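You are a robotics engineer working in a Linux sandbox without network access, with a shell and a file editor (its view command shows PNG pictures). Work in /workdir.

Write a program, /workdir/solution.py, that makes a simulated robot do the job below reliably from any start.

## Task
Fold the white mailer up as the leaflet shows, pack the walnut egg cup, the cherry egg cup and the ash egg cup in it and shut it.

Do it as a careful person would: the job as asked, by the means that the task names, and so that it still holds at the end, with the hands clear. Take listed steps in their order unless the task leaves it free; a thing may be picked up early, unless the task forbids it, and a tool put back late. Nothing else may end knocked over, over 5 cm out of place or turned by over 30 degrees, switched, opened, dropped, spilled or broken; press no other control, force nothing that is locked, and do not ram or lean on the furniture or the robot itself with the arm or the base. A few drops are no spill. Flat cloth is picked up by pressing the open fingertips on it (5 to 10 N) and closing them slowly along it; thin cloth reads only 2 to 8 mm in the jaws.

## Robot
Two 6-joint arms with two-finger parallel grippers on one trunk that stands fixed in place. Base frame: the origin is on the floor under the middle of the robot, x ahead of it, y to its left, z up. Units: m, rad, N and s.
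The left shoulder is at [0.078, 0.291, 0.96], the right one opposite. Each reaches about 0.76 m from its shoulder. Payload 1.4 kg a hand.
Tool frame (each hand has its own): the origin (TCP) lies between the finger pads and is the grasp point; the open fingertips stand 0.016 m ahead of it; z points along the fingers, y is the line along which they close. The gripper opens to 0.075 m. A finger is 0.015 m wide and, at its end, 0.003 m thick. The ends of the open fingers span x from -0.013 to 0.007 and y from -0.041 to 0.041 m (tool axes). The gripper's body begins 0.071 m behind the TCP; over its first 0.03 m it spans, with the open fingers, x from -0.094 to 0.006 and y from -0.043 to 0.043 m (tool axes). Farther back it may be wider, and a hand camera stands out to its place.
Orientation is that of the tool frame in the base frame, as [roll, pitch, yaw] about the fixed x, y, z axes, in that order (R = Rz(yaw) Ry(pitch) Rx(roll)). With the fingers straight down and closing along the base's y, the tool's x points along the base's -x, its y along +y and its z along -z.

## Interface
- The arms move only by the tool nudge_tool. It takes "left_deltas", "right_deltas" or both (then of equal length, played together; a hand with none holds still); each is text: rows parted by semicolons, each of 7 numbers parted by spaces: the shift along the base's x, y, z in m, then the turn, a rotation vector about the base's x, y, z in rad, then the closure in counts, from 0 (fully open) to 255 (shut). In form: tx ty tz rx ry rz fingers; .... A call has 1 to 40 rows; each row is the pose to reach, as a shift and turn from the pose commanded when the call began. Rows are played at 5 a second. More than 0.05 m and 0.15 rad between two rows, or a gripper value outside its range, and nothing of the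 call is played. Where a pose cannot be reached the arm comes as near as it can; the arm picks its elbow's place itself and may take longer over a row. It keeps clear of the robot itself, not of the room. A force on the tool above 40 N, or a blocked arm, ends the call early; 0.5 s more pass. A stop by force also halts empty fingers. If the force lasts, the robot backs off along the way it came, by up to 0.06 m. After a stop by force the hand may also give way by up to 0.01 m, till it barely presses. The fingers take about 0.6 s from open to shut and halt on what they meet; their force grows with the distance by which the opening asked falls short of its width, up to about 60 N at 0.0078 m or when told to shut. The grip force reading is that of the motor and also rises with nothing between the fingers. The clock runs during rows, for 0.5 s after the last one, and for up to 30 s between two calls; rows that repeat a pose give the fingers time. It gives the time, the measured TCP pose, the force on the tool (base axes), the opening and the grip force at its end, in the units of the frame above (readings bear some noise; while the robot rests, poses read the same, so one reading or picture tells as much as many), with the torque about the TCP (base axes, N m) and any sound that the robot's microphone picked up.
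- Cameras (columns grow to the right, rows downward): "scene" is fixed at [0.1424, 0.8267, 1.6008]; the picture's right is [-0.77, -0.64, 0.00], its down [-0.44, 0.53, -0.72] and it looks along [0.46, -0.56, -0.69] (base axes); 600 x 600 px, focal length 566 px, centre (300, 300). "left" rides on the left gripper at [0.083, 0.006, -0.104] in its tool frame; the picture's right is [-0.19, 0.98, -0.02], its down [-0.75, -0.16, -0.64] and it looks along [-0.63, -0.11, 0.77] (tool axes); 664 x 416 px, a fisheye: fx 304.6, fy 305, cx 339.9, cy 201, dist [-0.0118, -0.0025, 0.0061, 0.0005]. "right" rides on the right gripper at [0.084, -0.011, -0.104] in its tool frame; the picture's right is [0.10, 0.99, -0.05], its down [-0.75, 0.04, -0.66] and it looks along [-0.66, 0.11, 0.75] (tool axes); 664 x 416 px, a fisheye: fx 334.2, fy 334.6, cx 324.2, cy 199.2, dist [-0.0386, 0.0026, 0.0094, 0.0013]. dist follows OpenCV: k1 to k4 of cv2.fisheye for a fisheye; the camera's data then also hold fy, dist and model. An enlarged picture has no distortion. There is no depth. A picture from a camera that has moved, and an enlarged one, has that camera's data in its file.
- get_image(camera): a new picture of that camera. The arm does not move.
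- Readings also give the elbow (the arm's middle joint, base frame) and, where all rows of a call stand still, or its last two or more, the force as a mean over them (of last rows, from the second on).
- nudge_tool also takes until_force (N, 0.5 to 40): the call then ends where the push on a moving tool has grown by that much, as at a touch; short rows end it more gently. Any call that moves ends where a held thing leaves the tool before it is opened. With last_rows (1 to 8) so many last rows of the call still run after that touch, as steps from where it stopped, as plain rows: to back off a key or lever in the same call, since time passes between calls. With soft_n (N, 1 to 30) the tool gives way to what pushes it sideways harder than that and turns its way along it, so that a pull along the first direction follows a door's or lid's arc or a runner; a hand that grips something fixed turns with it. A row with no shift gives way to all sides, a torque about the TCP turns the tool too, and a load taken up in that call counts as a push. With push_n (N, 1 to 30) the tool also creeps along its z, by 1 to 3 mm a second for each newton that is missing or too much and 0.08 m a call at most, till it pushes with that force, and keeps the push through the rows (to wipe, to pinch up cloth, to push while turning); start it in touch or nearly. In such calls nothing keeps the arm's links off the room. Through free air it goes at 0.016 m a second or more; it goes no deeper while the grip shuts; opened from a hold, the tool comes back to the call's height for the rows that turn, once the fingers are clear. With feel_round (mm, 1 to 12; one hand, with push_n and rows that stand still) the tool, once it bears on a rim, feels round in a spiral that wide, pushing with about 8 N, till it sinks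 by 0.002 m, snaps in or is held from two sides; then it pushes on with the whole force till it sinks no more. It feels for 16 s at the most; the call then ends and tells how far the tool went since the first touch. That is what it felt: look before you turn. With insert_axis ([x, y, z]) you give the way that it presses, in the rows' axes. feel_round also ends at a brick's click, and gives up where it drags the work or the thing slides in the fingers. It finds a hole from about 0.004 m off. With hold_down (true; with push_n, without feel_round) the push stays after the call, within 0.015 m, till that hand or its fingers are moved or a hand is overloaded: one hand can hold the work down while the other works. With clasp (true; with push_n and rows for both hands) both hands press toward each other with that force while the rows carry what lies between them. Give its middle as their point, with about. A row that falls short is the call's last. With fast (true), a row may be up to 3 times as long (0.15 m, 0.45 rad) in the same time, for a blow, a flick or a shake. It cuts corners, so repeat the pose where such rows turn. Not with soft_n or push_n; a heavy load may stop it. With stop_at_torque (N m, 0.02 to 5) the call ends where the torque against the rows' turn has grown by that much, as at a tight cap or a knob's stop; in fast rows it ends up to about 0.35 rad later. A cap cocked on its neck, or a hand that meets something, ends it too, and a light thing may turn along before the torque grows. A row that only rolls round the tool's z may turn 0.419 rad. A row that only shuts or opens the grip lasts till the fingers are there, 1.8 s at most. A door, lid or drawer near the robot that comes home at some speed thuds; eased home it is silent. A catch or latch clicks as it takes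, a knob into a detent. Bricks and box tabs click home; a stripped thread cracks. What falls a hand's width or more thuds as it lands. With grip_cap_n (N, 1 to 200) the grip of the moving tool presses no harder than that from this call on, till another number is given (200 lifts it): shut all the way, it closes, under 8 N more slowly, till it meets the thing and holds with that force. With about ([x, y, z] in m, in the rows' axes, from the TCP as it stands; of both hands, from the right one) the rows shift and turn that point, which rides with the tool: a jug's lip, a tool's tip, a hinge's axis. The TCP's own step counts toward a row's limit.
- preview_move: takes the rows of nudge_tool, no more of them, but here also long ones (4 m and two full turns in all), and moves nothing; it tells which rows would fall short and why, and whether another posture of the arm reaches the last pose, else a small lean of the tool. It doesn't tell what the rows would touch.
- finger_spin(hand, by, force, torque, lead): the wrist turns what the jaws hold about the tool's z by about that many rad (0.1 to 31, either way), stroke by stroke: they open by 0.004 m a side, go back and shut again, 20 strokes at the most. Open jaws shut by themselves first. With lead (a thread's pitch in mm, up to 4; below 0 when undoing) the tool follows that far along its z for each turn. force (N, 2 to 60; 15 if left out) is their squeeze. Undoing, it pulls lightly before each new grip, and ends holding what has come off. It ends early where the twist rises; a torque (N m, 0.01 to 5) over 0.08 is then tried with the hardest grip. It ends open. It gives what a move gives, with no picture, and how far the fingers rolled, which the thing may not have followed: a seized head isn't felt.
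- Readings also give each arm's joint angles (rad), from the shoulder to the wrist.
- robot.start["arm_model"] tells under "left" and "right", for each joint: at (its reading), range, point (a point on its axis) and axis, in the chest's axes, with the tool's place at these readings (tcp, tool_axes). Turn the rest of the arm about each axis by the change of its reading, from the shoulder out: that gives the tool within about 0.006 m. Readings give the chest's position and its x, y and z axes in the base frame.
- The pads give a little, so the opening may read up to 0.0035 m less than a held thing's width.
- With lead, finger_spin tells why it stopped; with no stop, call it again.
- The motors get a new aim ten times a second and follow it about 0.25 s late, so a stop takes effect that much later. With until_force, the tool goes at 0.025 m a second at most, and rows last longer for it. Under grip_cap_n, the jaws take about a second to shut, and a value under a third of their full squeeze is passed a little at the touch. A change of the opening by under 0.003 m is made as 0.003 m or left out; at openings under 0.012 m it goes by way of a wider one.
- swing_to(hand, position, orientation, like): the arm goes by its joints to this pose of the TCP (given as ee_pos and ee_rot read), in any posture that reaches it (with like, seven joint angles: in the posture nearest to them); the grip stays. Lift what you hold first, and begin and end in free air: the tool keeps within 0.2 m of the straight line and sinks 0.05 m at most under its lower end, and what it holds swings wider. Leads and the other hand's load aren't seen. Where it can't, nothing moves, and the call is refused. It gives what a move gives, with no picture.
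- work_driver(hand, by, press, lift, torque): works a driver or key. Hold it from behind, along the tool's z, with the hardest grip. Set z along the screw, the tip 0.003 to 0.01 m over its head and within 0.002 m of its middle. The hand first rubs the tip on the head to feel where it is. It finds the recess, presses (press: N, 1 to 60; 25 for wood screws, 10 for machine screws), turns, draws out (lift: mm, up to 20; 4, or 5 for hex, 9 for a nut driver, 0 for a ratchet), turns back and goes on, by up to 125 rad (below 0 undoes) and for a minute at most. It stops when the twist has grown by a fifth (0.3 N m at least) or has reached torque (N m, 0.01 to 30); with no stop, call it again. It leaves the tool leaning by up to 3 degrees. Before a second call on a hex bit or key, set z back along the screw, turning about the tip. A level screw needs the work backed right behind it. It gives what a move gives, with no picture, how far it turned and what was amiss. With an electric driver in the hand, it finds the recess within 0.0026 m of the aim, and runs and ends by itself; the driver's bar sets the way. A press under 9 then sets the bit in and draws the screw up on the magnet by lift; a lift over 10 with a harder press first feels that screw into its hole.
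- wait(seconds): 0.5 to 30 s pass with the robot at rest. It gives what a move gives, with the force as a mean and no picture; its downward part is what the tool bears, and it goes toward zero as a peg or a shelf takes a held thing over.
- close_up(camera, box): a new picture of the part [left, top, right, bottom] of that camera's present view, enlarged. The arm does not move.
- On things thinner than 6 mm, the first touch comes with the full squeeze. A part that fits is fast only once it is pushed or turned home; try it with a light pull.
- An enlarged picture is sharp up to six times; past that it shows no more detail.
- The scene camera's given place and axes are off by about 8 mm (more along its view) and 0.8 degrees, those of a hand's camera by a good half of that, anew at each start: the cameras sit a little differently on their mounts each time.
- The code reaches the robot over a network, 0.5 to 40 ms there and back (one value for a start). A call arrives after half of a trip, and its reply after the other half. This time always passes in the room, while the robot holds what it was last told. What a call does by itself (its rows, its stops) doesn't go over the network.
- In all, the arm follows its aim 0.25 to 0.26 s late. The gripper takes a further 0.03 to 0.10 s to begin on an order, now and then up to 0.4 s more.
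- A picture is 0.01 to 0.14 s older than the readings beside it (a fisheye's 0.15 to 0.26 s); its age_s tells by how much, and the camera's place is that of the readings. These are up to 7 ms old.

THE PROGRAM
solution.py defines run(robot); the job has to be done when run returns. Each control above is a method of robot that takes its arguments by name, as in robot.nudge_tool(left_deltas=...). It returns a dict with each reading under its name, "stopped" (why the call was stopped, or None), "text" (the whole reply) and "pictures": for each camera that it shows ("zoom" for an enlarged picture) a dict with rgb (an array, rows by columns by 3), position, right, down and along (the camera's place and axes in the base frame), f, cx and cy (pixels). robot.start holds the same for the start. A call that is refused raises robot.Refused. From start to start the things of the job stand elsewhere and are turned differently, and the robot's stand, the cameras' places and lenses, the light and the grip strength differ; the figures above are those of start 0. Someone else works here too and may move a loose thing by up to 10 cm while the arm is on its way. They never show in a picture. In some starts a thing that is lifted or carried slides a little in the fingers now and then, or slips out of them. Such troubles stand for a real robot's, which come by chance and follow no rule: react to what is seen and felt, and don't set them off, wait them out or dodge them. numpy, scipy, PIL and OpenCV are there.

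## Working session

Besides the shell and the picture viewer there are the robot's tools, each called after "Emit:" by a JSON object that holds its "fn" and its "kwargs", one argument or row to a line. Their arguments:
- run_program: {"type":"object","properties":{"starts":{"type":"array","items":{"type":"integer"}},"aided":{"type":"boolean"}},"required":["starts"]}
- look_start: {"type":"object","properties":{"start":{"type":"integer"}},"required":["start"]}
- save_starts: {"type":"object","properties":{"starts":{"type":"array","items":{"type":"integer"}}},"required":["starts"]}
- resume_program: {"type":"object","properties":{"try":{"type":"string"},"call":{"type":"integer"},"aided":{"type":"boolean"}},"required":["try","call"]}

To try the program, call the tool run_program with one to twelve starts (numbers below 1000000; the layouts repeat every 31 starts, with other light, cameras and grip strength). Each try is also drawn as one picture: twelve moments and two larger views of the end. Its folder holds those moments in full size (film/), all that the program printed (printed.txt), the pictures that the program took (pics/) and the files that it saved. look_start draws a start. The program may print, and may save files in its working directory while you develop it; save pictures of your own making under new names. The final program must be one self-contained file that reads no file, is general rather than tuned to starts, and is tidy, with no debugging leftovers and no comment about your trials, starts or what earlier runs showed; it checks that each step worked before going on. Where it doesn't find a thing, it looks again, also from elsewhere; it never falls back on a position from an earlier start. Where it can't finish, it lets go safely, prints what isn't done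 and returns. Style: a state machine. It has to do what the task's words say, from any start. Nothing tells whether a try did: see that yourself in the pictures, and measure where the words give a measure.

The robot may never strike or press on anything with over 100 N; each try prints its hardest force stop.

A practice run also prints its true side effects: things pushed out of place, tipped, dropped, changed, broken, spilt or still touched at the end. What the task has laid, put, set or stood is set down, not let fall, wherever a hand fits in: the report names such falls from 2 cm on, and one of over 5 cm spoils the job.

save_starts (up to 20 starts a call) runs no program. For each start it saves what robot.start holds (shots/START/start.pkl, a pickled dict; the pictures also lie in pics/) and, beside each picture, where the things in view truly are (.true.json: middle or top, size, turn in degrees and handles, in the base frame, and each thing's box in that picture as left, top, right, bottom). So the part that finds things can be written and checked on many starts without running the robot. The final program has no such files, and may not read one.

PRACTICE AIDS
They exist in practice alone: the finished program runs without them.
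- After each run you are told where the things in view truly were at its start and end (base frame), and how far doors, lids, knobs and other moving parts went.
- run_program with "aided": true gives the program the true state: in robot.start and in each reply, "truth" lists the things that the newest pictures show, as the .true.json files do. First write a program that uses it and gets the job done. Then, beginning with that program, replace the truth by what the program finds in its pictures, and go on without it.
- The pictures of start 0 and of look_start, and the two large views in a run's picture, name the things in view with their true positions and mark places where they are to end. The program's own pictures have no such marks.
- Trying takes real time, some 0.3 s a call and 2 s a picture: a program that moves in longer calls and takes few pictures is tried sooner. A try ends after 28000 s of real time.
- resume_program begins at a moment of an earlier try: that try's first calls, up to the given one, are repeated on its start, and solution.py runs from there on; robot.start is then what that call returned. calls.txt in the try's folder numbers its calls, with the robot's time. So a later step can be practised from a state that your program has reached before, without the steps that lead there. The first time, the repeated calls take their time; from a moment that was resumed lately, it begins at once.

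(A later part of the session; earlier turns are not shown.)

```bash
cd /workdir && ls src dev tmp | head -100 && wc -l src/*.py dev/*.py
```

```text
dev:
dbg.py
dry.py
e1.py
e2.py
e3.py
e4.py
e5.py
e6.py
exp_base.py
kin.py
lib.py
viz.py
x1.py
x2.py
x3.py
x4.py

src:
10_geom.py
20_chain.py
30_mailer.py
40_view.py
50_rig.py
60_hands.py
70_job.py

tmp:
a.py
a.txt
avg.npy
b.py
cal.pkl
cal1.py
cal2.py
cal3.py
cal4.py
cal5.py
cal6.py
cal7.py
chk_balls.py
fitk.py
lag.py
m.png
mont.py
s2.py
s3.py
s4.py
s5.py
s6.py
search.py
state_24.pkl
texts.py
tips.py
tips2.py
top.py
   91 src/10_geom.py
  129 src/20_chain.py
  159 src/30_mailer.py
  234 src/40_view.py
  292 src/50_rig.py
  226 src/60_hands.py
   44 src/70_job.py
  145 dev/dbg.py
   25 dev/dry.py
   37 dev/e1.py
   24 dev/e2.py
   28 dev/e3.py
   23 dev/e4.py
   31 dev/e5.py
   29 dev/e6.py
  122 dev/exp_base.py
  111 dev/kin.py
   31 dev/lib.py
   33 dev/viz.py
   21 dev/x1.py
   24 dev/x2.py
   30 dev/x3.py
   16 dev/x4.py
 1905 total
```

```bash
cd /workdir && cat src/10_geom.py src/20_chain.py src/30_mailer.py src/40_view.py
```

```text
import copy
import itertools
from collections import namedtuple

import cv2
import numpy as np
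from scipy import ndimage
from scipy.optimize import least_squares
from scipy.spatial.transform import Rotation

# ---------------------------------------------------------------- geometry

X, Y, Z = np.eye(3)
SIDES = ("left", "right")
OTHER = {"left": "right", "right": "left"}
SIGN = {"left": -1, "right": 1}


def unit(v):
    v = np.asarray(v, float)
    return v / np.maximum(np.linalg.norm(v, axis=-1, keepdims=True), 1e-12)


def rotvec(v):
    angle = np.sqrt(v[0] ** 2 + v[1] ** 2 + v[2] ** 2)
    if angle < 1e-12:
        return np.eye(3)
    x, y, z = np.asarray(v) / angle
    k = np.array([[0, -z, y], [z, 0, -x], [-y, x, 0]])
    return np.eye(3) + np.sin(angle) * k + (1 - np.cos(angle)) * k @ k


def turn(axis, degrees):
    return rotvec(np.asarray(axis, float) * np.radians(degrees))


def logrot(r):
    v = np.array([r[2, 1] - r[1, 2], r[0, 2] - r[2, 0], r[1, 0] - r[0, 1]]) / 2
    sine, cosine = np.sqrt(v @ v), (r[0, 0] + r[1, 1] + r[2, 2] - 1) / 2
    if cosine < -0.95:
        return Rotation.from_matrix(r).as_rotvec()
    return v * np.arctan2(sine, cosine) / sine if sine > 1e-12 else v


def pose(p=(0, 0, 0), r=np.eye(3)):
    t = np.eye(4)
    t[:3, :3], t[:3, 3] = r, p
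    return t


def invert(t):
    return pose(-t[:3, 3] @ t[:3, :3], t[:3, :3].T)


def apply(t, points):
    return np.asarray(points, float) @ t[:3, :3].T + t[:3, 3]


def about(point, r):
    return pose(point - r @ point, r)


def twist(point, step):
    return shifted(about(point, rotvec(step[3:])), step[:3])


def lever(r, centre, point):
    """How a twist about centre, given in the axes r, moves a frame at point."""
    return np.block([[r, np.cross(r.T, point - centre).T], [np.zeros((3, 3)), r]])


def difference(a, b):
    """Shift and rotation vector that lead from pose b to pose a."""
    return np.r_[a[:3, 3] - b[:3, 3], logrot(a[:3, :3] @ b[:3, :3].T)]


def moved(t, step):
    return pose(t[:3, 3] + step[:3], rotvec(step[3:]) @ t[:3, :3])


def shifted(t, shift):
    return pose(t[:3, 3] + shift, t[:3, :3])


def axes(z, x):
    """Tool axes with the fingers along z and the camera on the side of x."""
    z = unit(z)
    y = unit(np.cross(z, x))
    return np.column_stack([np.cross(y, z), y, z])


# ---------------------------------------------------------------- the arms' build

TIP, WRIST = np.array([0, 0, 16.0]), np.array([-44.5, 0, -166])
OPEN = 75.0
FINGER = 10.5


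def finger_skin():
    """Points on the outside of the shut fingers (tool frame)."""
    z = np.arange(-70, 16.1, 2)
    slant = np.interp(z, [-53, -47, -40, -30, 16], [-94, -70, -55, -45, -6])
    half = np.interp(z, [-57, -35, -12, 16], [26, 17, 7, 1.8])
    return np.vstack([np.column_stack([6 + k * (slant - 6), s * half, z]) for k in (0, 0.33, 0.67, 1) for s in (-1, 1)])


FINGER_SKIN = finger_skin()


def hand_balls(gap):
    """Balls (x, y, z, radius; tool frame) that cover a hand whose jaws stand gap apart."""
    balls = [(-44.5, 0, z, 32) for z in (-110, -135, -160, -185)]
    balls += [(x, y, -83, 14) for x in (-84, -57, -30, -4) for y in (-32, 0, 32)]
    balls += [(-84, 0, -102, 16), (85, 0, -120, 20)] + [(x, 0, -122, 11) for x in (0, 20, 40, 60)]
    for x, z, r in ((4, 14, 2), (-5, 14, 2), (4, 8, 2), (-10, 8, 2), (3, 2, 3), (-14, 2, 3), (3, -4, 3), (-19, -4, 3),
                    (2, -12, 4), (-11, -12, 4), (-24, -12, 4), (0, -24, 6.5), (-16, -24, 6.5), (-31, -24, 6.5),
                    (-3, -40, 10), (-22, -40, 10), (-42, -40, 10),
                    (-6, -60, 13), (-32, -60, 13), (-58, -58, 13), (-82, -63, 13)):
        balls += [(x, s * (gap / 2 + r - 0.5), z, r) for s in (-1, 1)]
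    return np.array(balls, float)


def ball_gap(a, b):
    square = (a[:, :3] ** 2).sum(1)[:, None] + (b[:, :3] ** 2).sum(1) - 2 * a[:, :3] @ b[:, :3].T
    return float((np.sqrt(np.maximum(square, 0)) - a[:, None, 3] - b[:, 3]).min(initial=999))


class Chain:
    """One arm's kinematics in the base frame."""
    JOINTS = [0, 1, 3, 4, 5, 6]

    def __init__(self, start, side):
        model = start["arm_model"][side]
        chest = pose(np.array(start["chest position"]) * 1000, np.array(start["chest axes"]).T)
        self.at = np.array(model["at"])[self.JOINTS]
        self.limits = np.array(model["range"])[self.JOINTS]
        self.points = apply(chest, np.array(model["point"])[self.JOINTS] * 1000)
        self.axes = unit(np.array(model["axis"])[self.JOINTS] @ chest[:3, :3].T)
        tool = Rotation.from_matrix(chest[:3, :3] @ np.array(model["tool_axes"]).T).as_matrix()
        self.tool = pose(apply(chest, np.array(model["tcp"]) * 1000), tool)

    def adjusted(self, errors):
        """This chain with its errors: rows of lasting and passing joint offsets, then a twist for each link."""
        chain = copy.deepcopy(self)
        chain.at = self.at - errors[0] - errors[1]
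        bent = np.eye(4)
        for i in range(6):
            bent = bent @ twist(self.points[i], errors[2 + i])
            chain.points[i], chain.axes[i] = apply(bent, self.points[i]), bent[:3, :3] @ self.axes[i]
        chain.tool = bent @ twist(self.tool[:3, 3], errors[8]) @ self.tool
        return chain

    def sensitivity(self, q):
        """How each of those errors moves the tool."""
        tool, jacobian, points = self.forward(q)
        blocks, r = [jacobian, jacobian], np.eye(3)
        for i in range(6):
            blocks.append(lever(r, points[i], tool[:3, 3]))
            r = r @ rotvec(self.axes[i] * (q[i] - self.at[i]))
        return np.hstack(blocks + [lever(r, tool[:3, 3], tool[:3, 3])])

    def forward(self, q):
        """The tool's pose, the Jacobian and a point on each joint's axis."""
        r, p = np.eye(3), np.zeros(3)
        points, lines = np.empty((6, 3)), np.empty((6, 3))
        for i in range(6):
            points[i], lines[i] = r @ self.points[i] + p, r @ self.axes[i]
            r = r @ rotvec(self.axes[i] * (q[i] - self.at[i]))
            p = points[i] - r @ self.points[i]
        tool = pose(p, r) @ self.tool
        arm = tool[:3, 3] - points
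        swing = lines[:, [1, 2, 0]] * arm[:, [2, 0, 1]] - lines[:, [2, 0, 1]] * arm[:, [1, 2, 0]]
        return tool, np.vstack([swing.T, lines.T]), points

    def guess(self, goal):
        """Rough joint angles for a tool pose, in closed form."""
        wrist, fingers = apply(goal, WRIST) - self.points[0], goal[:3, 2]
        radial = unit(wrist * [1, 1, 0])
        across = np.cross(Z, radial)
        link = unit(fingers - (fingers @ across) * across)
        shoulder = self.points[1] - self.points[0]
        reach = wrist - 74 * link - np.hypot(*shoulder[:2]) * radial - shoulder[2] * Z
        upper, lower, far = *np.linalg.norm(np.diff(self.points[1:4], axis=0), axis=1), np.linalg.norm(reach)
        lift = np.arctan2(reach @ radial, reach[2]) - np.arccos(min((upper ** 2 + far ** 2 - lower ** 2) / (2 * upper * far), 1))
        elbow = 0.24 + np.arccos(np.clip((far ** 2 - upper ** 2 - lower ** 2) / (2 * upper * lower), -1, 1))
        pitch = np.arctan2(link @ radial, link[2]) % (2 * np.pi) - lift - elbow
        under, sign = np.cross(across, link), np.sign(self.axes[0, 2])
        return np.array([sign * np.arctan2(radial[1], radial[0]), lift, elbow, pitch, np.arccos(sign * fingers @ across),
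                         -sign * np.arctan2(goal[:3, 1] @ under, goal[:3, 0] @ under)])

    def inverse(self, goal, q, margin=0.0):
        """Joint angles near q for a tool pose, and by how much they miss it."""
        weight = np.array([1, 1, 1, 200, 200, 200])
        for _ in range(30):
            tool, jacobian, _ = self.forward(q)
            error = difference(goal, tool) * weight
            if error @ error < 0.003:
                break
            jacobian = jacobian * weight[:, None]
            step = np.linalg.solve(jacobian.T @ jacobian + 50 * np.eye(6), jacobian.T @ error)
            step *= min(1, 0.4 / np.abs(step).max())
            before, q = q, np.clip(q + step, self.limits[:, 0] + margin, self.limits[:, 1] - margin)
            if np.abs(q - before).max() < 1e-5:
                break
        return q, float(np.sqrt(error @ error))

    def balls(self, q, gap):
        """Balls that cover the hand and the arm."""
        tool, jacobian, p = self.forward(q)
        hand = hand_balls(gap)
        hand[:, :3] = apply(tool, hand[:, :3])
        wrist = apply(tool, WRIST)
        out = unit(p[4] - wrist)
        bend = p[2] + 60 * rotvec(-1.33 * jacobian[3:, 2]) @ unit(p[3] - p[2])
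        rest = [[*(p[1] + s * (p[2] - p[1])), 42] for s in np.linspace(0.2, 1, 6)]
        rest += [[*(bend + s * (p[3] - bend)), 37] for s in np.linspace(0, 0.86, 7)]
        rest += [[*p[3], 43], [*(wrist + 66 * out), 41], [*((wrist + p[3]) / 2 + 45 * out), 36]]
        return np.vstack([hand, rest])


# ---------------------------------------------------------------- the mailer's cut
# Mailer frame: origin on the table under the floor's middle, x to the right, y toward the lid, z up.

CARD = 1.5
HALF_WIDTH, HALF_DEPTH, WALL = 90.7, 58.6, 53.5


def arc(centre, radius, start, end):
    return [(centre[0] + radius * np.cos(a), centre[1] + radius * np.sin(a))
            for a in np.radians(np.linspace(start, end, 5))]


def mirrored(half):
    return half + [(-x, y) for x, y in half[::-1]]


class Panel:
    """A stiff piece of the blank, hinged on its parent at a crease through `at`; `out` points away from it."""

    def __init__(self, parent, at, out, outline):
        self.parent = parent
        self.at, self.out = np.array([*at, CARD / 2]), np.array([*out, 0.0])
        self.axis = np.cross(self.out, Z)
        self.outline = np.array(outline, float)


def cut_panels():
    w, d, top = HALF_WIDTH, HALF_DEPTH, HALF_DEPTH + WALL
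    notch = arc((0, -112.6), 10.8, 0, 80)
    panels = {
        "floor": Panel(None, (0, 0), (1, 0), mirrored([(w, -d), (w, d)])),
        "front": Panel("floor", (0, -d), (0, -1), mirrored([(88.4, -d), (88.4, -112.6)] + notch)),
        "back": Panel("floor", (0, d), (0, 1), mirrored([(88.4, d), (88.4, top)])),
        "lid": Panel("back", (0, top), (0, 1), mirrored([(82.4, top), (82.4, 225.8)])),
        "tuck": Panel("lid", (0, 225.8), (0, 1), mirrored([(79, 225.8)] + arc((57, 253), 22, 0, 90))),
    }
    ear = np.array([(88.4, 60.7), (139, 60.7), (143, 64.7), (143, 94.8), (118, 108.6), (88.4, 111)])
    inner = [(149.5, 56.2), (202.3, 53.3), (202.3, -53.3), (149.5, -56.2)]
    wing = [(82.4, 114), (92.5, 116.5), (103.6, 124.2), (110.4, 131.7), (128.6, 162.3), (128.6, 206), (82.4, 222)]
    for side, s in SIGN.items():
        for name, parent, at, outline in (
                ("front ear", "front", (88.4, -85), ear * (1, -1)),
                ("back ear", "back", (88.4, 85), ear),
                ("outer", "floor", (w, 0), [(w, -59), (144.9, -59), (144.9, 59), (w, 59)]),
                ("top", side + " outer", (144.9, 0), [(144.9, -56), (149.5, -56), (149.5, 56), (144.9, 56)]),
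                ("inner", side + " top", (149.5, 0), inner),
                ("wing", "lid", (82.4, 170), wing)):
            panels[f"{side} {name}"] = Panel(parent, (s * at[0], at[1]), (s, 0), np.array(outline) * (s, 1))
    return panels


PANELS = cut_panels()
NAMES = list(PANELS)
SLOTS = [np.array([(84.5, 18.5), (88, 18.5), (88, 43.2), (84.5, 43.2)]) * (a, b) for a in (-1, 1) for b in (-1, 1)]
MAP_SCALE, MAP_ORIGIN, MAP_SIZE = 4, np.array([220, 130]), 1760


def panel_map():
    """The flat blank as a picture of panel numbers (-1: no card)."""
    picture = np.full((MAP_SIZE, MAP_SIZE), -1, np.int16)
    for number, outline in [*enumerate(p.outline for p in PANELS.values()), *((-1, slot) for slot in SLOTS)]:
        cv2.fillPoly(picture, [np.round((outline + MAP_ORIGIN) * MAP_SCALE).astype(np.int32)], number)
    return picture


PANEL_MAP = panel_map()
PANEL_DISTANCE = np.array([ndimage.distance_transform_edt(PANEL_MAP[::MAP_SCALE, ::MAP_SCALE] != number)
                           for number in range(len(NAMES))], np.float32)


def panel_at(points):
    cell = np.clip((points[..., :2] + MAP_ORIGIN) * MAP_SCALE + 0.5, 0, MAP_SIZE - 1).astype(int)
    return PANEL_MAP[cell[..., 1], cell[..., 0]]


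def edge_samples():
    """Points along all outlines: panel number, place, outward normal, and whether the card is cut there."""
    rows = []
    for number, outline in [*enumerate(p.outline for p in PANELS.values()), *((0, slot) for slot in SLOTS)]:
        for a, b in zip(outline, np.roll(outline, -1, 0)):
            count = int(np.linalg.norm(b - a) / 3.4)
            out = unit([b[1] - a[1], a[0] - b[0]])
            out *= -1 if panel_at((a + b) / 2 + 0.7 * out) == number else 1
            rows += [(number, *(a + (b - a) * (k + 0.5) / count), CARD / 2, *out, 0) for k in range(count)]
    rows = np.array(rows)
    return rows[:, 0].astype(int), rows[:, 1:4], rows[:, 4:], panel_at(rows[:, 1:4] + 0.7 * rows[:, 4:]) < 0


EDGE_PANEL, EDGE_POINT, EDGE_OUT, EDGE_CUT = edge_samples()


def carried_by(hinge):
    """Which panels move with a crease."""
    def hangs(name):
        return name is not None and (name == hinge or hangs(PANELS[name].parent))
    return np.array([hangs(name) for name in NAMES])


CARRIED = {name: carried_by(name) for name in NAMES}


def place(placed, panel, points):
    return np.einsum("nij,nj->ni", placed[panel, :3, :3], points) + placed[panel, :3, 3]


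class Mailer:
    """Where the mailer lies and how far each crease is folded (degrees)."""

    def __init__(self, frame, angles=None):
        self.frame, self.placed = frame, None
        self.angles = dict.fromkeys(NAMES[1:], 0.0) | (angles or {})

    def folded(self, angles):
        return Mailer(self.frame, self.angles | angles)

    def rolled(self, side, degrees):
        """The mailer with one side lifted off the table."""
        return Mailer(self.frame @ about(-100.0 * SIGN[side] * X, turn(Y, -SIGN[side] * degrees)), self.angles)

    def yaw(self):
        return np.degrees(np.arctan2(self.frame[1, 0], self.frame[0, 0]))

    def placements(self):
        """For each panel, the transform from the flat blank into the base frame."""
        if self.placed is None:
            placed = {"floor": self.frame}
            for name in NAMES[1:]:
                panel = PANELS[name]
                placed[name] = placed[panel.parent] @ about(panel.at, turn(panel.axis, self.angles[name]))
            self.placed = np.array(list(placed.values()))
        return self.placed

    def placement(self, name):
        return self.placements()[NAMES.index(name)]

    def gap(self, balls, touching=()):
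        """How far balls stay from the card; the fingers may meet the floor and the panels named."""
        placed = self.placements()
        local = (balls[:, :3] - placed[:, None, :3, 3]) @ placed[:, :3, :3]
        cell = np.clip(local[..., :2] + MAP_ORIGIN, 0, len(PANEL_DISTANCE[0]) - 1)
        column, row = np.round(cell).astype(int).transpose(2, 0, 1)
        beside = PANEL_DISTANCE[np.arange(len(NAMES))[:, None], row, column] + np.abs(local[..., :2] + MAP_ORIGIN - cell).max(-1)
        allowed = np.array([name in touching or self.lies(name) for name in NAMES])[:, None] & (balls[:, 3] < FINGER)
        return float(np.where(allowed, 999, np.hypot(beside, local[..., 2]) - balls[:, 3] - 1).min())

    def lies(self, name):
        return name == "floor" or self.angles[name] < 8 and self.lies(PANELS[name].parent)


def cast(placed, eye, rays):
    """Distance along each ray to each panel (inf where it misses)."""
    turns, origins = placed[:, :3, :3], placed[:, :3, 3]
    start = np.einsum("pij,pi->pj", turns, eye - origins)[:, None]
    way = rays @ turns
    reach = (CARD / 2 - start[..., 2]) / np.where(np.abs(way[..., 2]) < 1e-6, 1e-6, way[..., 2])
    hit = panel_at(start + reach[..., None] * way) == np.arange(len(placed))[:, None]
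    return np.where(hit & (reach > 0), reach, np.inf)


# ---------------------------------------------------------------- pictures

class View:
    """A picture with its camera (axes: right, down, along) and the balls that may hide things from it."""

    def __init__(self, picture):
        self.rgb = np.asarray(picture["rgb"], np.float32)
        self.pale = cv2.GaussianBlur(0.7 * self.rgb[..., 2] + 0.3 * self.rgb[..., 1], (0, 0), 0.6)
        turned = Rotation.from_matrix(np.column_stack([picture[k] for k in ("right", "down", "along")])).as_matrix()
        self.given = pose(np.array(picture["position"]) * 1000, turned)
        self.camera = self.given
        self.focal = np.array([picture["f"], picture.get("fy") or picture["f"]])
        self.centre = np.array([picture["cx"], picture["cy"]]) - 0.5
        self.lens = picture["dist"] if picture.get("model") == "fisheye" else None
        self.balls = np.zeros((0, 4))

    def put(self, camera, balls):
        self.camera = camera
        self.balls = balls[np.linalg.norm(balls[:, :3] - camera[:3, 3], axis=1) > 60] + [0, 0, 0, 5]

    def bend(self, angle):
        return angle * (1 + sum(k * angle ** (2 * i + 2) for i, k in enumerate(self.lens)))

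    def project(self, points):
        d = apply(invert(self.camera), points)
        if self.lens is None:
            return self.centre + self.focal * d[..., :2] / np.maximum(d[..., 2:], 1)
        off = np.maximum(np.linalg.norm(d[..., :2], axis=-1, keepdims=True), 1e-9)
        return self.centre + self.focal * d[..., :2] / off * self.bend(np.minimum(np.arctan2(off, d[..., 2:]), 1.4))

    def rays(self, pixels):
        d = (np.asarray(pixels, float) - self.centre) / self.focal
        off = np.maximum(np.linalg.norm(d, axis=-1, keepdims=True), 1e-9)
        angle = np.arctan(off)
        if self.lens is not None:
            angle = off
            for _ in range(6):
                angle = angle + 0.8 * (off - self.bend(np.minimum(angle, 1.4)))
        return np.concatenate([d / off * np.sin(angle), np.cos(angle)], -1) @ self.camera[:3, :3].T

    def sample(self, picture, pixels):
        if not pixels.size:
            return np.zeros(pixels.shape[:-1] + picture.shape[2:])
        flat = pixels.reshape(-1, pixels.shape[-2], 2).astype(np.float32)
        values = cv2.remap(picture, flat[..., 0], flat[..., 1], cv2.INTER_LINEAR, borderMode=cv2.BORDER_REPLICATE)
        return values.reshape(pixels.shape[:-1] + picture.shape[2:])

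    def shows(self, points):
        """Which points lie in the picture and not behind an arm."""
        pixels = self.project(points)
        inside = ((pixels > 3) & (pixels < np.array(self.rgb.shape[1::-1]) - 4)).all(-1)
        if self.lens is not None:
            inside &= np.linalg.norm(pixels - self.centre, axis=-1) < 0.47 * self.rgb.shape[1]
        sight, balls = points - self.camera[:3, 3], self.balls[:, :3] - self.camera[:3, 3]
        along = unit(sight) @ balls.T
        hidden = ((balls ** 2).sum(1) - along ** 2 < self.balls[:, 3] ** 2) & (along > 0)
        return inside & ~(hidden & (along < np.linalg.norm(sight, axis=-1)[..., None] + 5)).any(-1)


def find_fingertip(view, point):
    """The pixel of a dark fingertip's end, near where point should show against something pale; or None."""
    x, y = np.round(view.project(point)).astype(int) - 36
    patch = cv2.resize(view.pale[y:y + 80, x:x + 72], None, fx=4, fy=4, interpolation=cv2.INTER_CUBIC)
    dark, pale = np.percentile(patch, [2, 70])
    parts, count = ndimage.label(ndimage.binary_opening(patch < (dark + pale) / 2, iterations=3))
    sizes = [(parts == k).sum() * (parts[-4] == k).any() for k in range(1, count + 1)]
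    if pale < 1.6 * dark or not any(sizes):
        return None
    rows, columns = np.nonzero(parts == 1 + np.argmax(sizes))
    end = np.array([columns[rows < rows.min() + 4].mean() + 0.5, rows.min()])
    return end / 4 - 0.5 + (x, y) if rows.min() > 8 else None


class Outline:
    """The mailer's edges that a view should show as a step from white card to something darker."""

    def __init__(self, view, mailer, chosen=None):
        placed, eye = mailer.placements(), view.camera[:3, 3]
        index = np.flatnonzero(np.ones(len(EDGE_PANEL)) if chosen is None else chosen[EDGE_PANEL])
        panel = EDGE_PANEL[index]
        turns = placed[panel, :3, :3]
        point = place(placed, panel, EDGE_POINT[index])
        out, normal = np.einsum("nij,nj->ni", turns, EDGE_OUT[index]), turns[:, :, 2]
        along = np.cross(normal, out)
        sight, far = unit(point - eye), np.linalg.norm(point - eye, axis=1)
        facing = -(sight * normal).sum(1)
        aside = unit(np.cross(sight, along))
        aside *= np.sign((aside * out).sum(1))[:, None]
        within = cast(placed, eye, unit(point - 1.2 * aside - eye)).min(0)
        beyond = cast(placed, eye, unit(point + 2 * aside - eye)).min(0)
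        free = np.isinf(beyond)
        cut_face = EDGE_CUT[index] & ((sight * out).sum(1) < -0.25) & (beyond > far - 3)
        keep = (np.abs(facing) > 0.12) & (np.abs(within - far) < 2 + 1.3 / np.maximum(np.abs(facing), 0.12))
        keep &= (free | cut_face) & view.shows(point)
        self.index, self.panel, self.free, self.aside = index[keep], panel[keep], free[keep], aside[keep]
        rim = np.where(EDGE_CUT[index, None], normal * np.sign(facing)[:, None], aside)
        self.point = (point + rim * CARD / 2)[keep]
        self.pixel = view.project(self.point)
        self.slope = np.stack([view.project(self.point + 0.1 * a) - self.pixel for a in np.eye(3)], -1) * 10
        run = unit(np.einsum("nij,nj->ni", self.slope, along[keep]))
        across = run[:, ::-1] * (1, -1)
        self.across = across * np.sign((across * np.einsum("nij,nj->ni", self.slope, aside[keep])).sum(1))[:, None]
        self.view = view

    def drops(self, reach):
        """How steeply the picture darkens across each edge, from -reach to reach pixels off it."""
        offsets = np.arange(-reach - 4, reach + 2)
        line = self.view.sample(self.view.pale, self.pixel[:, None] + offsets[:, None] * self.across[:, None])
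        return (line[:, 3:-2] - line[:, 5:]) / (ndimage.maximum_filter1d(line, 9, axis=1)[:, 4:-1] + 25)

    def measure(self, reach):
        """For each edge, the distance to the likeliest step in the picture, and that step's clearness (0 to 1)."""
        drop = self.drops(reach + 1)
        offsets = np.arange(-reach, reach + 1)
        peak = (drop[:, 1:-1] >= drop[:, :-2]) & (drop[:, 1:-1] >= drop[:, 2:])
        best = np.argmax(np.minimum(drop[:, 1:-1], 0.25) * peak * np.exp(-(offsets / reach) ** 2), 1)
        a, b, c = (drop[np.arange(len(best)), best + k] for k in range(3))
        fine = np.clip((a - c) / np.minimum(2 * (a - 2 * b + c), -1e-6), -0.5, 0.5)
        return offsets[best] + fine, np.clip((b - 0.03) / 0.06, 0, 1) * peak[np.arange(len(best)), best]

    def found(self, slack=1.5):
        """How surely each edge is there (0 to 1)."""
        off, clear = self.measure(int(2 * slack))
        return clear * np.exp(-(off / slack) ** 2 / 2)

    def evidence(self, slack=1.5):
        return float((self.found(slack) - np.where(self.free, 0.45, 0.3)).sum())


class Fit:
    """Fits a camera's correction (a twist about pivot) and the crease angles to the edges in one view."""

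    def __init__(self, view, mailer, pivot, spread, doubt):
        self.view, self.mailer, self.pivot, self.spread = view, mailer, pivot, spread
        self.first_camera = view.camera
        self.first_angles = np.array(list(mailer.angles.values()))
        self.doubt = doubt
        self.step = np.zeros(6)
        self.cover = np.diag(np.r_[np.zeros(6), np.radians(list(doubt.values())) ** 2])
        self.cover[:6, :6] = spread
        self.prior = np.linalg.inv(self.cover)

    def set_step(self, step):
        self.step = step
        self.view.camera = twist(self.pivot, step) @ self.first_camera

    def refine(self, reaches, chosen=None):
        for reach in reaches:
            edges = Outline(self.view, self.mailer, chosen)
            off, clear = edges.measure(reach)
            pull = np.einsum("ni,nij->nj", edges.across, edges.slope)
            columns = [-pull, -np.cross(edges.point - self.pivot, pull)]
            for name, placed in zip(NAMES[1:], self.mailer.placements()[1:]):
                arm = np.cross(edges.point - apply(placed, PANELS[name].at), pull)
                columns.append(arm @ placed[:3, :3] @ PANELS[name].axis * CARRIED[name][edges.panel])
            jacobian = np.column_stack(columns)
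            state = np.r_[self.step, np.radians(list(self.mailer.angles.values()) - self.first_angles)]
            change = np.zeros(len(state))
            for k in range(5):
                scale = max(0.9, reach / (1.5 + k))
                weight = clear / (1 + ((off - jacobian @ change) / scale) ** 2) ** 2 / (2 * scale ** 2)
                self.cover = np.linalg.inv(jacobian.T @ (jacobian * weight[:, None]) + self.prior)
                change = self.cover @ (jacobian.T @ (weight * off) - self.prior @ state)
            state += change
            self.set_step(state[:6])
            self.mailer = self.mailer.folded(dict(zip(NAMES[1:], self.first_angles + np.degrees(state[6:]))))

    def guesses(self, chosen):
        """Camera corrections, drawn from the prior, under which the card's outline encloses something pale."""
        edges = Outline(self.view, self.mailer, chosen)
        pick = np.flatnonzero(edges.free)[::max(1, edges.free.sum() // 70)]
        if len(pick) < 10:
            return []
        probes = np.vstack([edges.point[pick] + s * edges.aside[pick] for s in (-9, 9)]) - self.pivot
        smooth = cv2.GaussianBlur(np.log(self.view.pale + 60), (0, 0), 3)
        random, root = np.random.default_rng(0), np.linalg.cholesky(self.spread)

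        def best(draws, count):
            steps = draws @ root.T
            points = (probes - steps[:, None, :3]) @ Rotation.from_rotvec(steps[:, 3:]).as_matrix() + self.pivot
            pale = self.view.sample(smooth, self.view.project(points))
            score = np.clip(pale[:, :len(pick)] - pale[:, len(pick):], -0.3, 0.3).mean(1)
            return draws[np.argsort(0.002 * (draws ** 2).sum(1) - score)[:count]]

        draws = best(random.normal(size=(3000, 6)), 40)
        for width, count in ((0.4, 30), (0.2, 20), (0.1, 3)):
            draws = best(np.repeat(draws, 30, 0) + width * random.normal(size=(30 * len(draws), 6)), count)
        return list(draws @ root.T)

    def find_camera(self, chosen):
        mailer, results = self.mailer, []

        def attempt(step):
            self.mailer = mailer
            self.set_step(step)
            self.refine((18, 12, 7, 4, 3), chosen)
            edges = Outline(self.view, self.mailer, chosen)
            results.append((edges.evidence() - self.step @ self.prior[:6, :6] @ self.step / 2, self.step, self.mailer))
            return edges.evidence() > max(35, 0.4 * len(edges.index))

        if not attempt(np.zeros(6)):
            self.mailer = mailer
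            self.set_step(np.zeros(6))
            any(attempt(step) for step in self.guesses(chosen))
        _, step, self.mailer = max(results, key=lambda result: result[0])
        self.set_step(step)

    def scan(self, name, chosen):
        """Tries all likely angles of one crease."""
        middle, doubt = self.first_angles[NAMES.index(name) - 1], self.doubt[name]
        pace = 1.0 if name in ("back", "lid") else 2.0
        angles = np.arange(max(middle - 2.5 * doubt, -60 if name == "lid" else -4), min(middle + 2.5 * doubt, 140), pace)
        scores = [Outline(self.view, self.mailer.folded({name: a}), chosen).evidence(2) - ((a - middle) / doubt) ** 2
                  for a in angles]
        if scores:
            self.mailer = self.mailer.folded({name: angles[int(np.argmax(scores))]})

    def solve(self):
        open_creases = [name for name in NAMES[1:] if self.doubt[name] > 6]

        def settled():
            return ~np.any([np.zeros(len(NAMES), bool)] + [CARRIED[name] for name in open_creases], 0)

        self.find_camera(settled())
        while open_creases:
            name = open_creases.pop(0)
            self.scan(name, settled() | CARRIED[name])
            self.refine((5, 3), settled())
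        self.refine((3, 3))
        edges = Outline(self.view, self.mailer)
        self.found, self.panel = edges.found(), edges.panel
        return edges.evidence() > max(15, 0.15 * len(edges.index))
```

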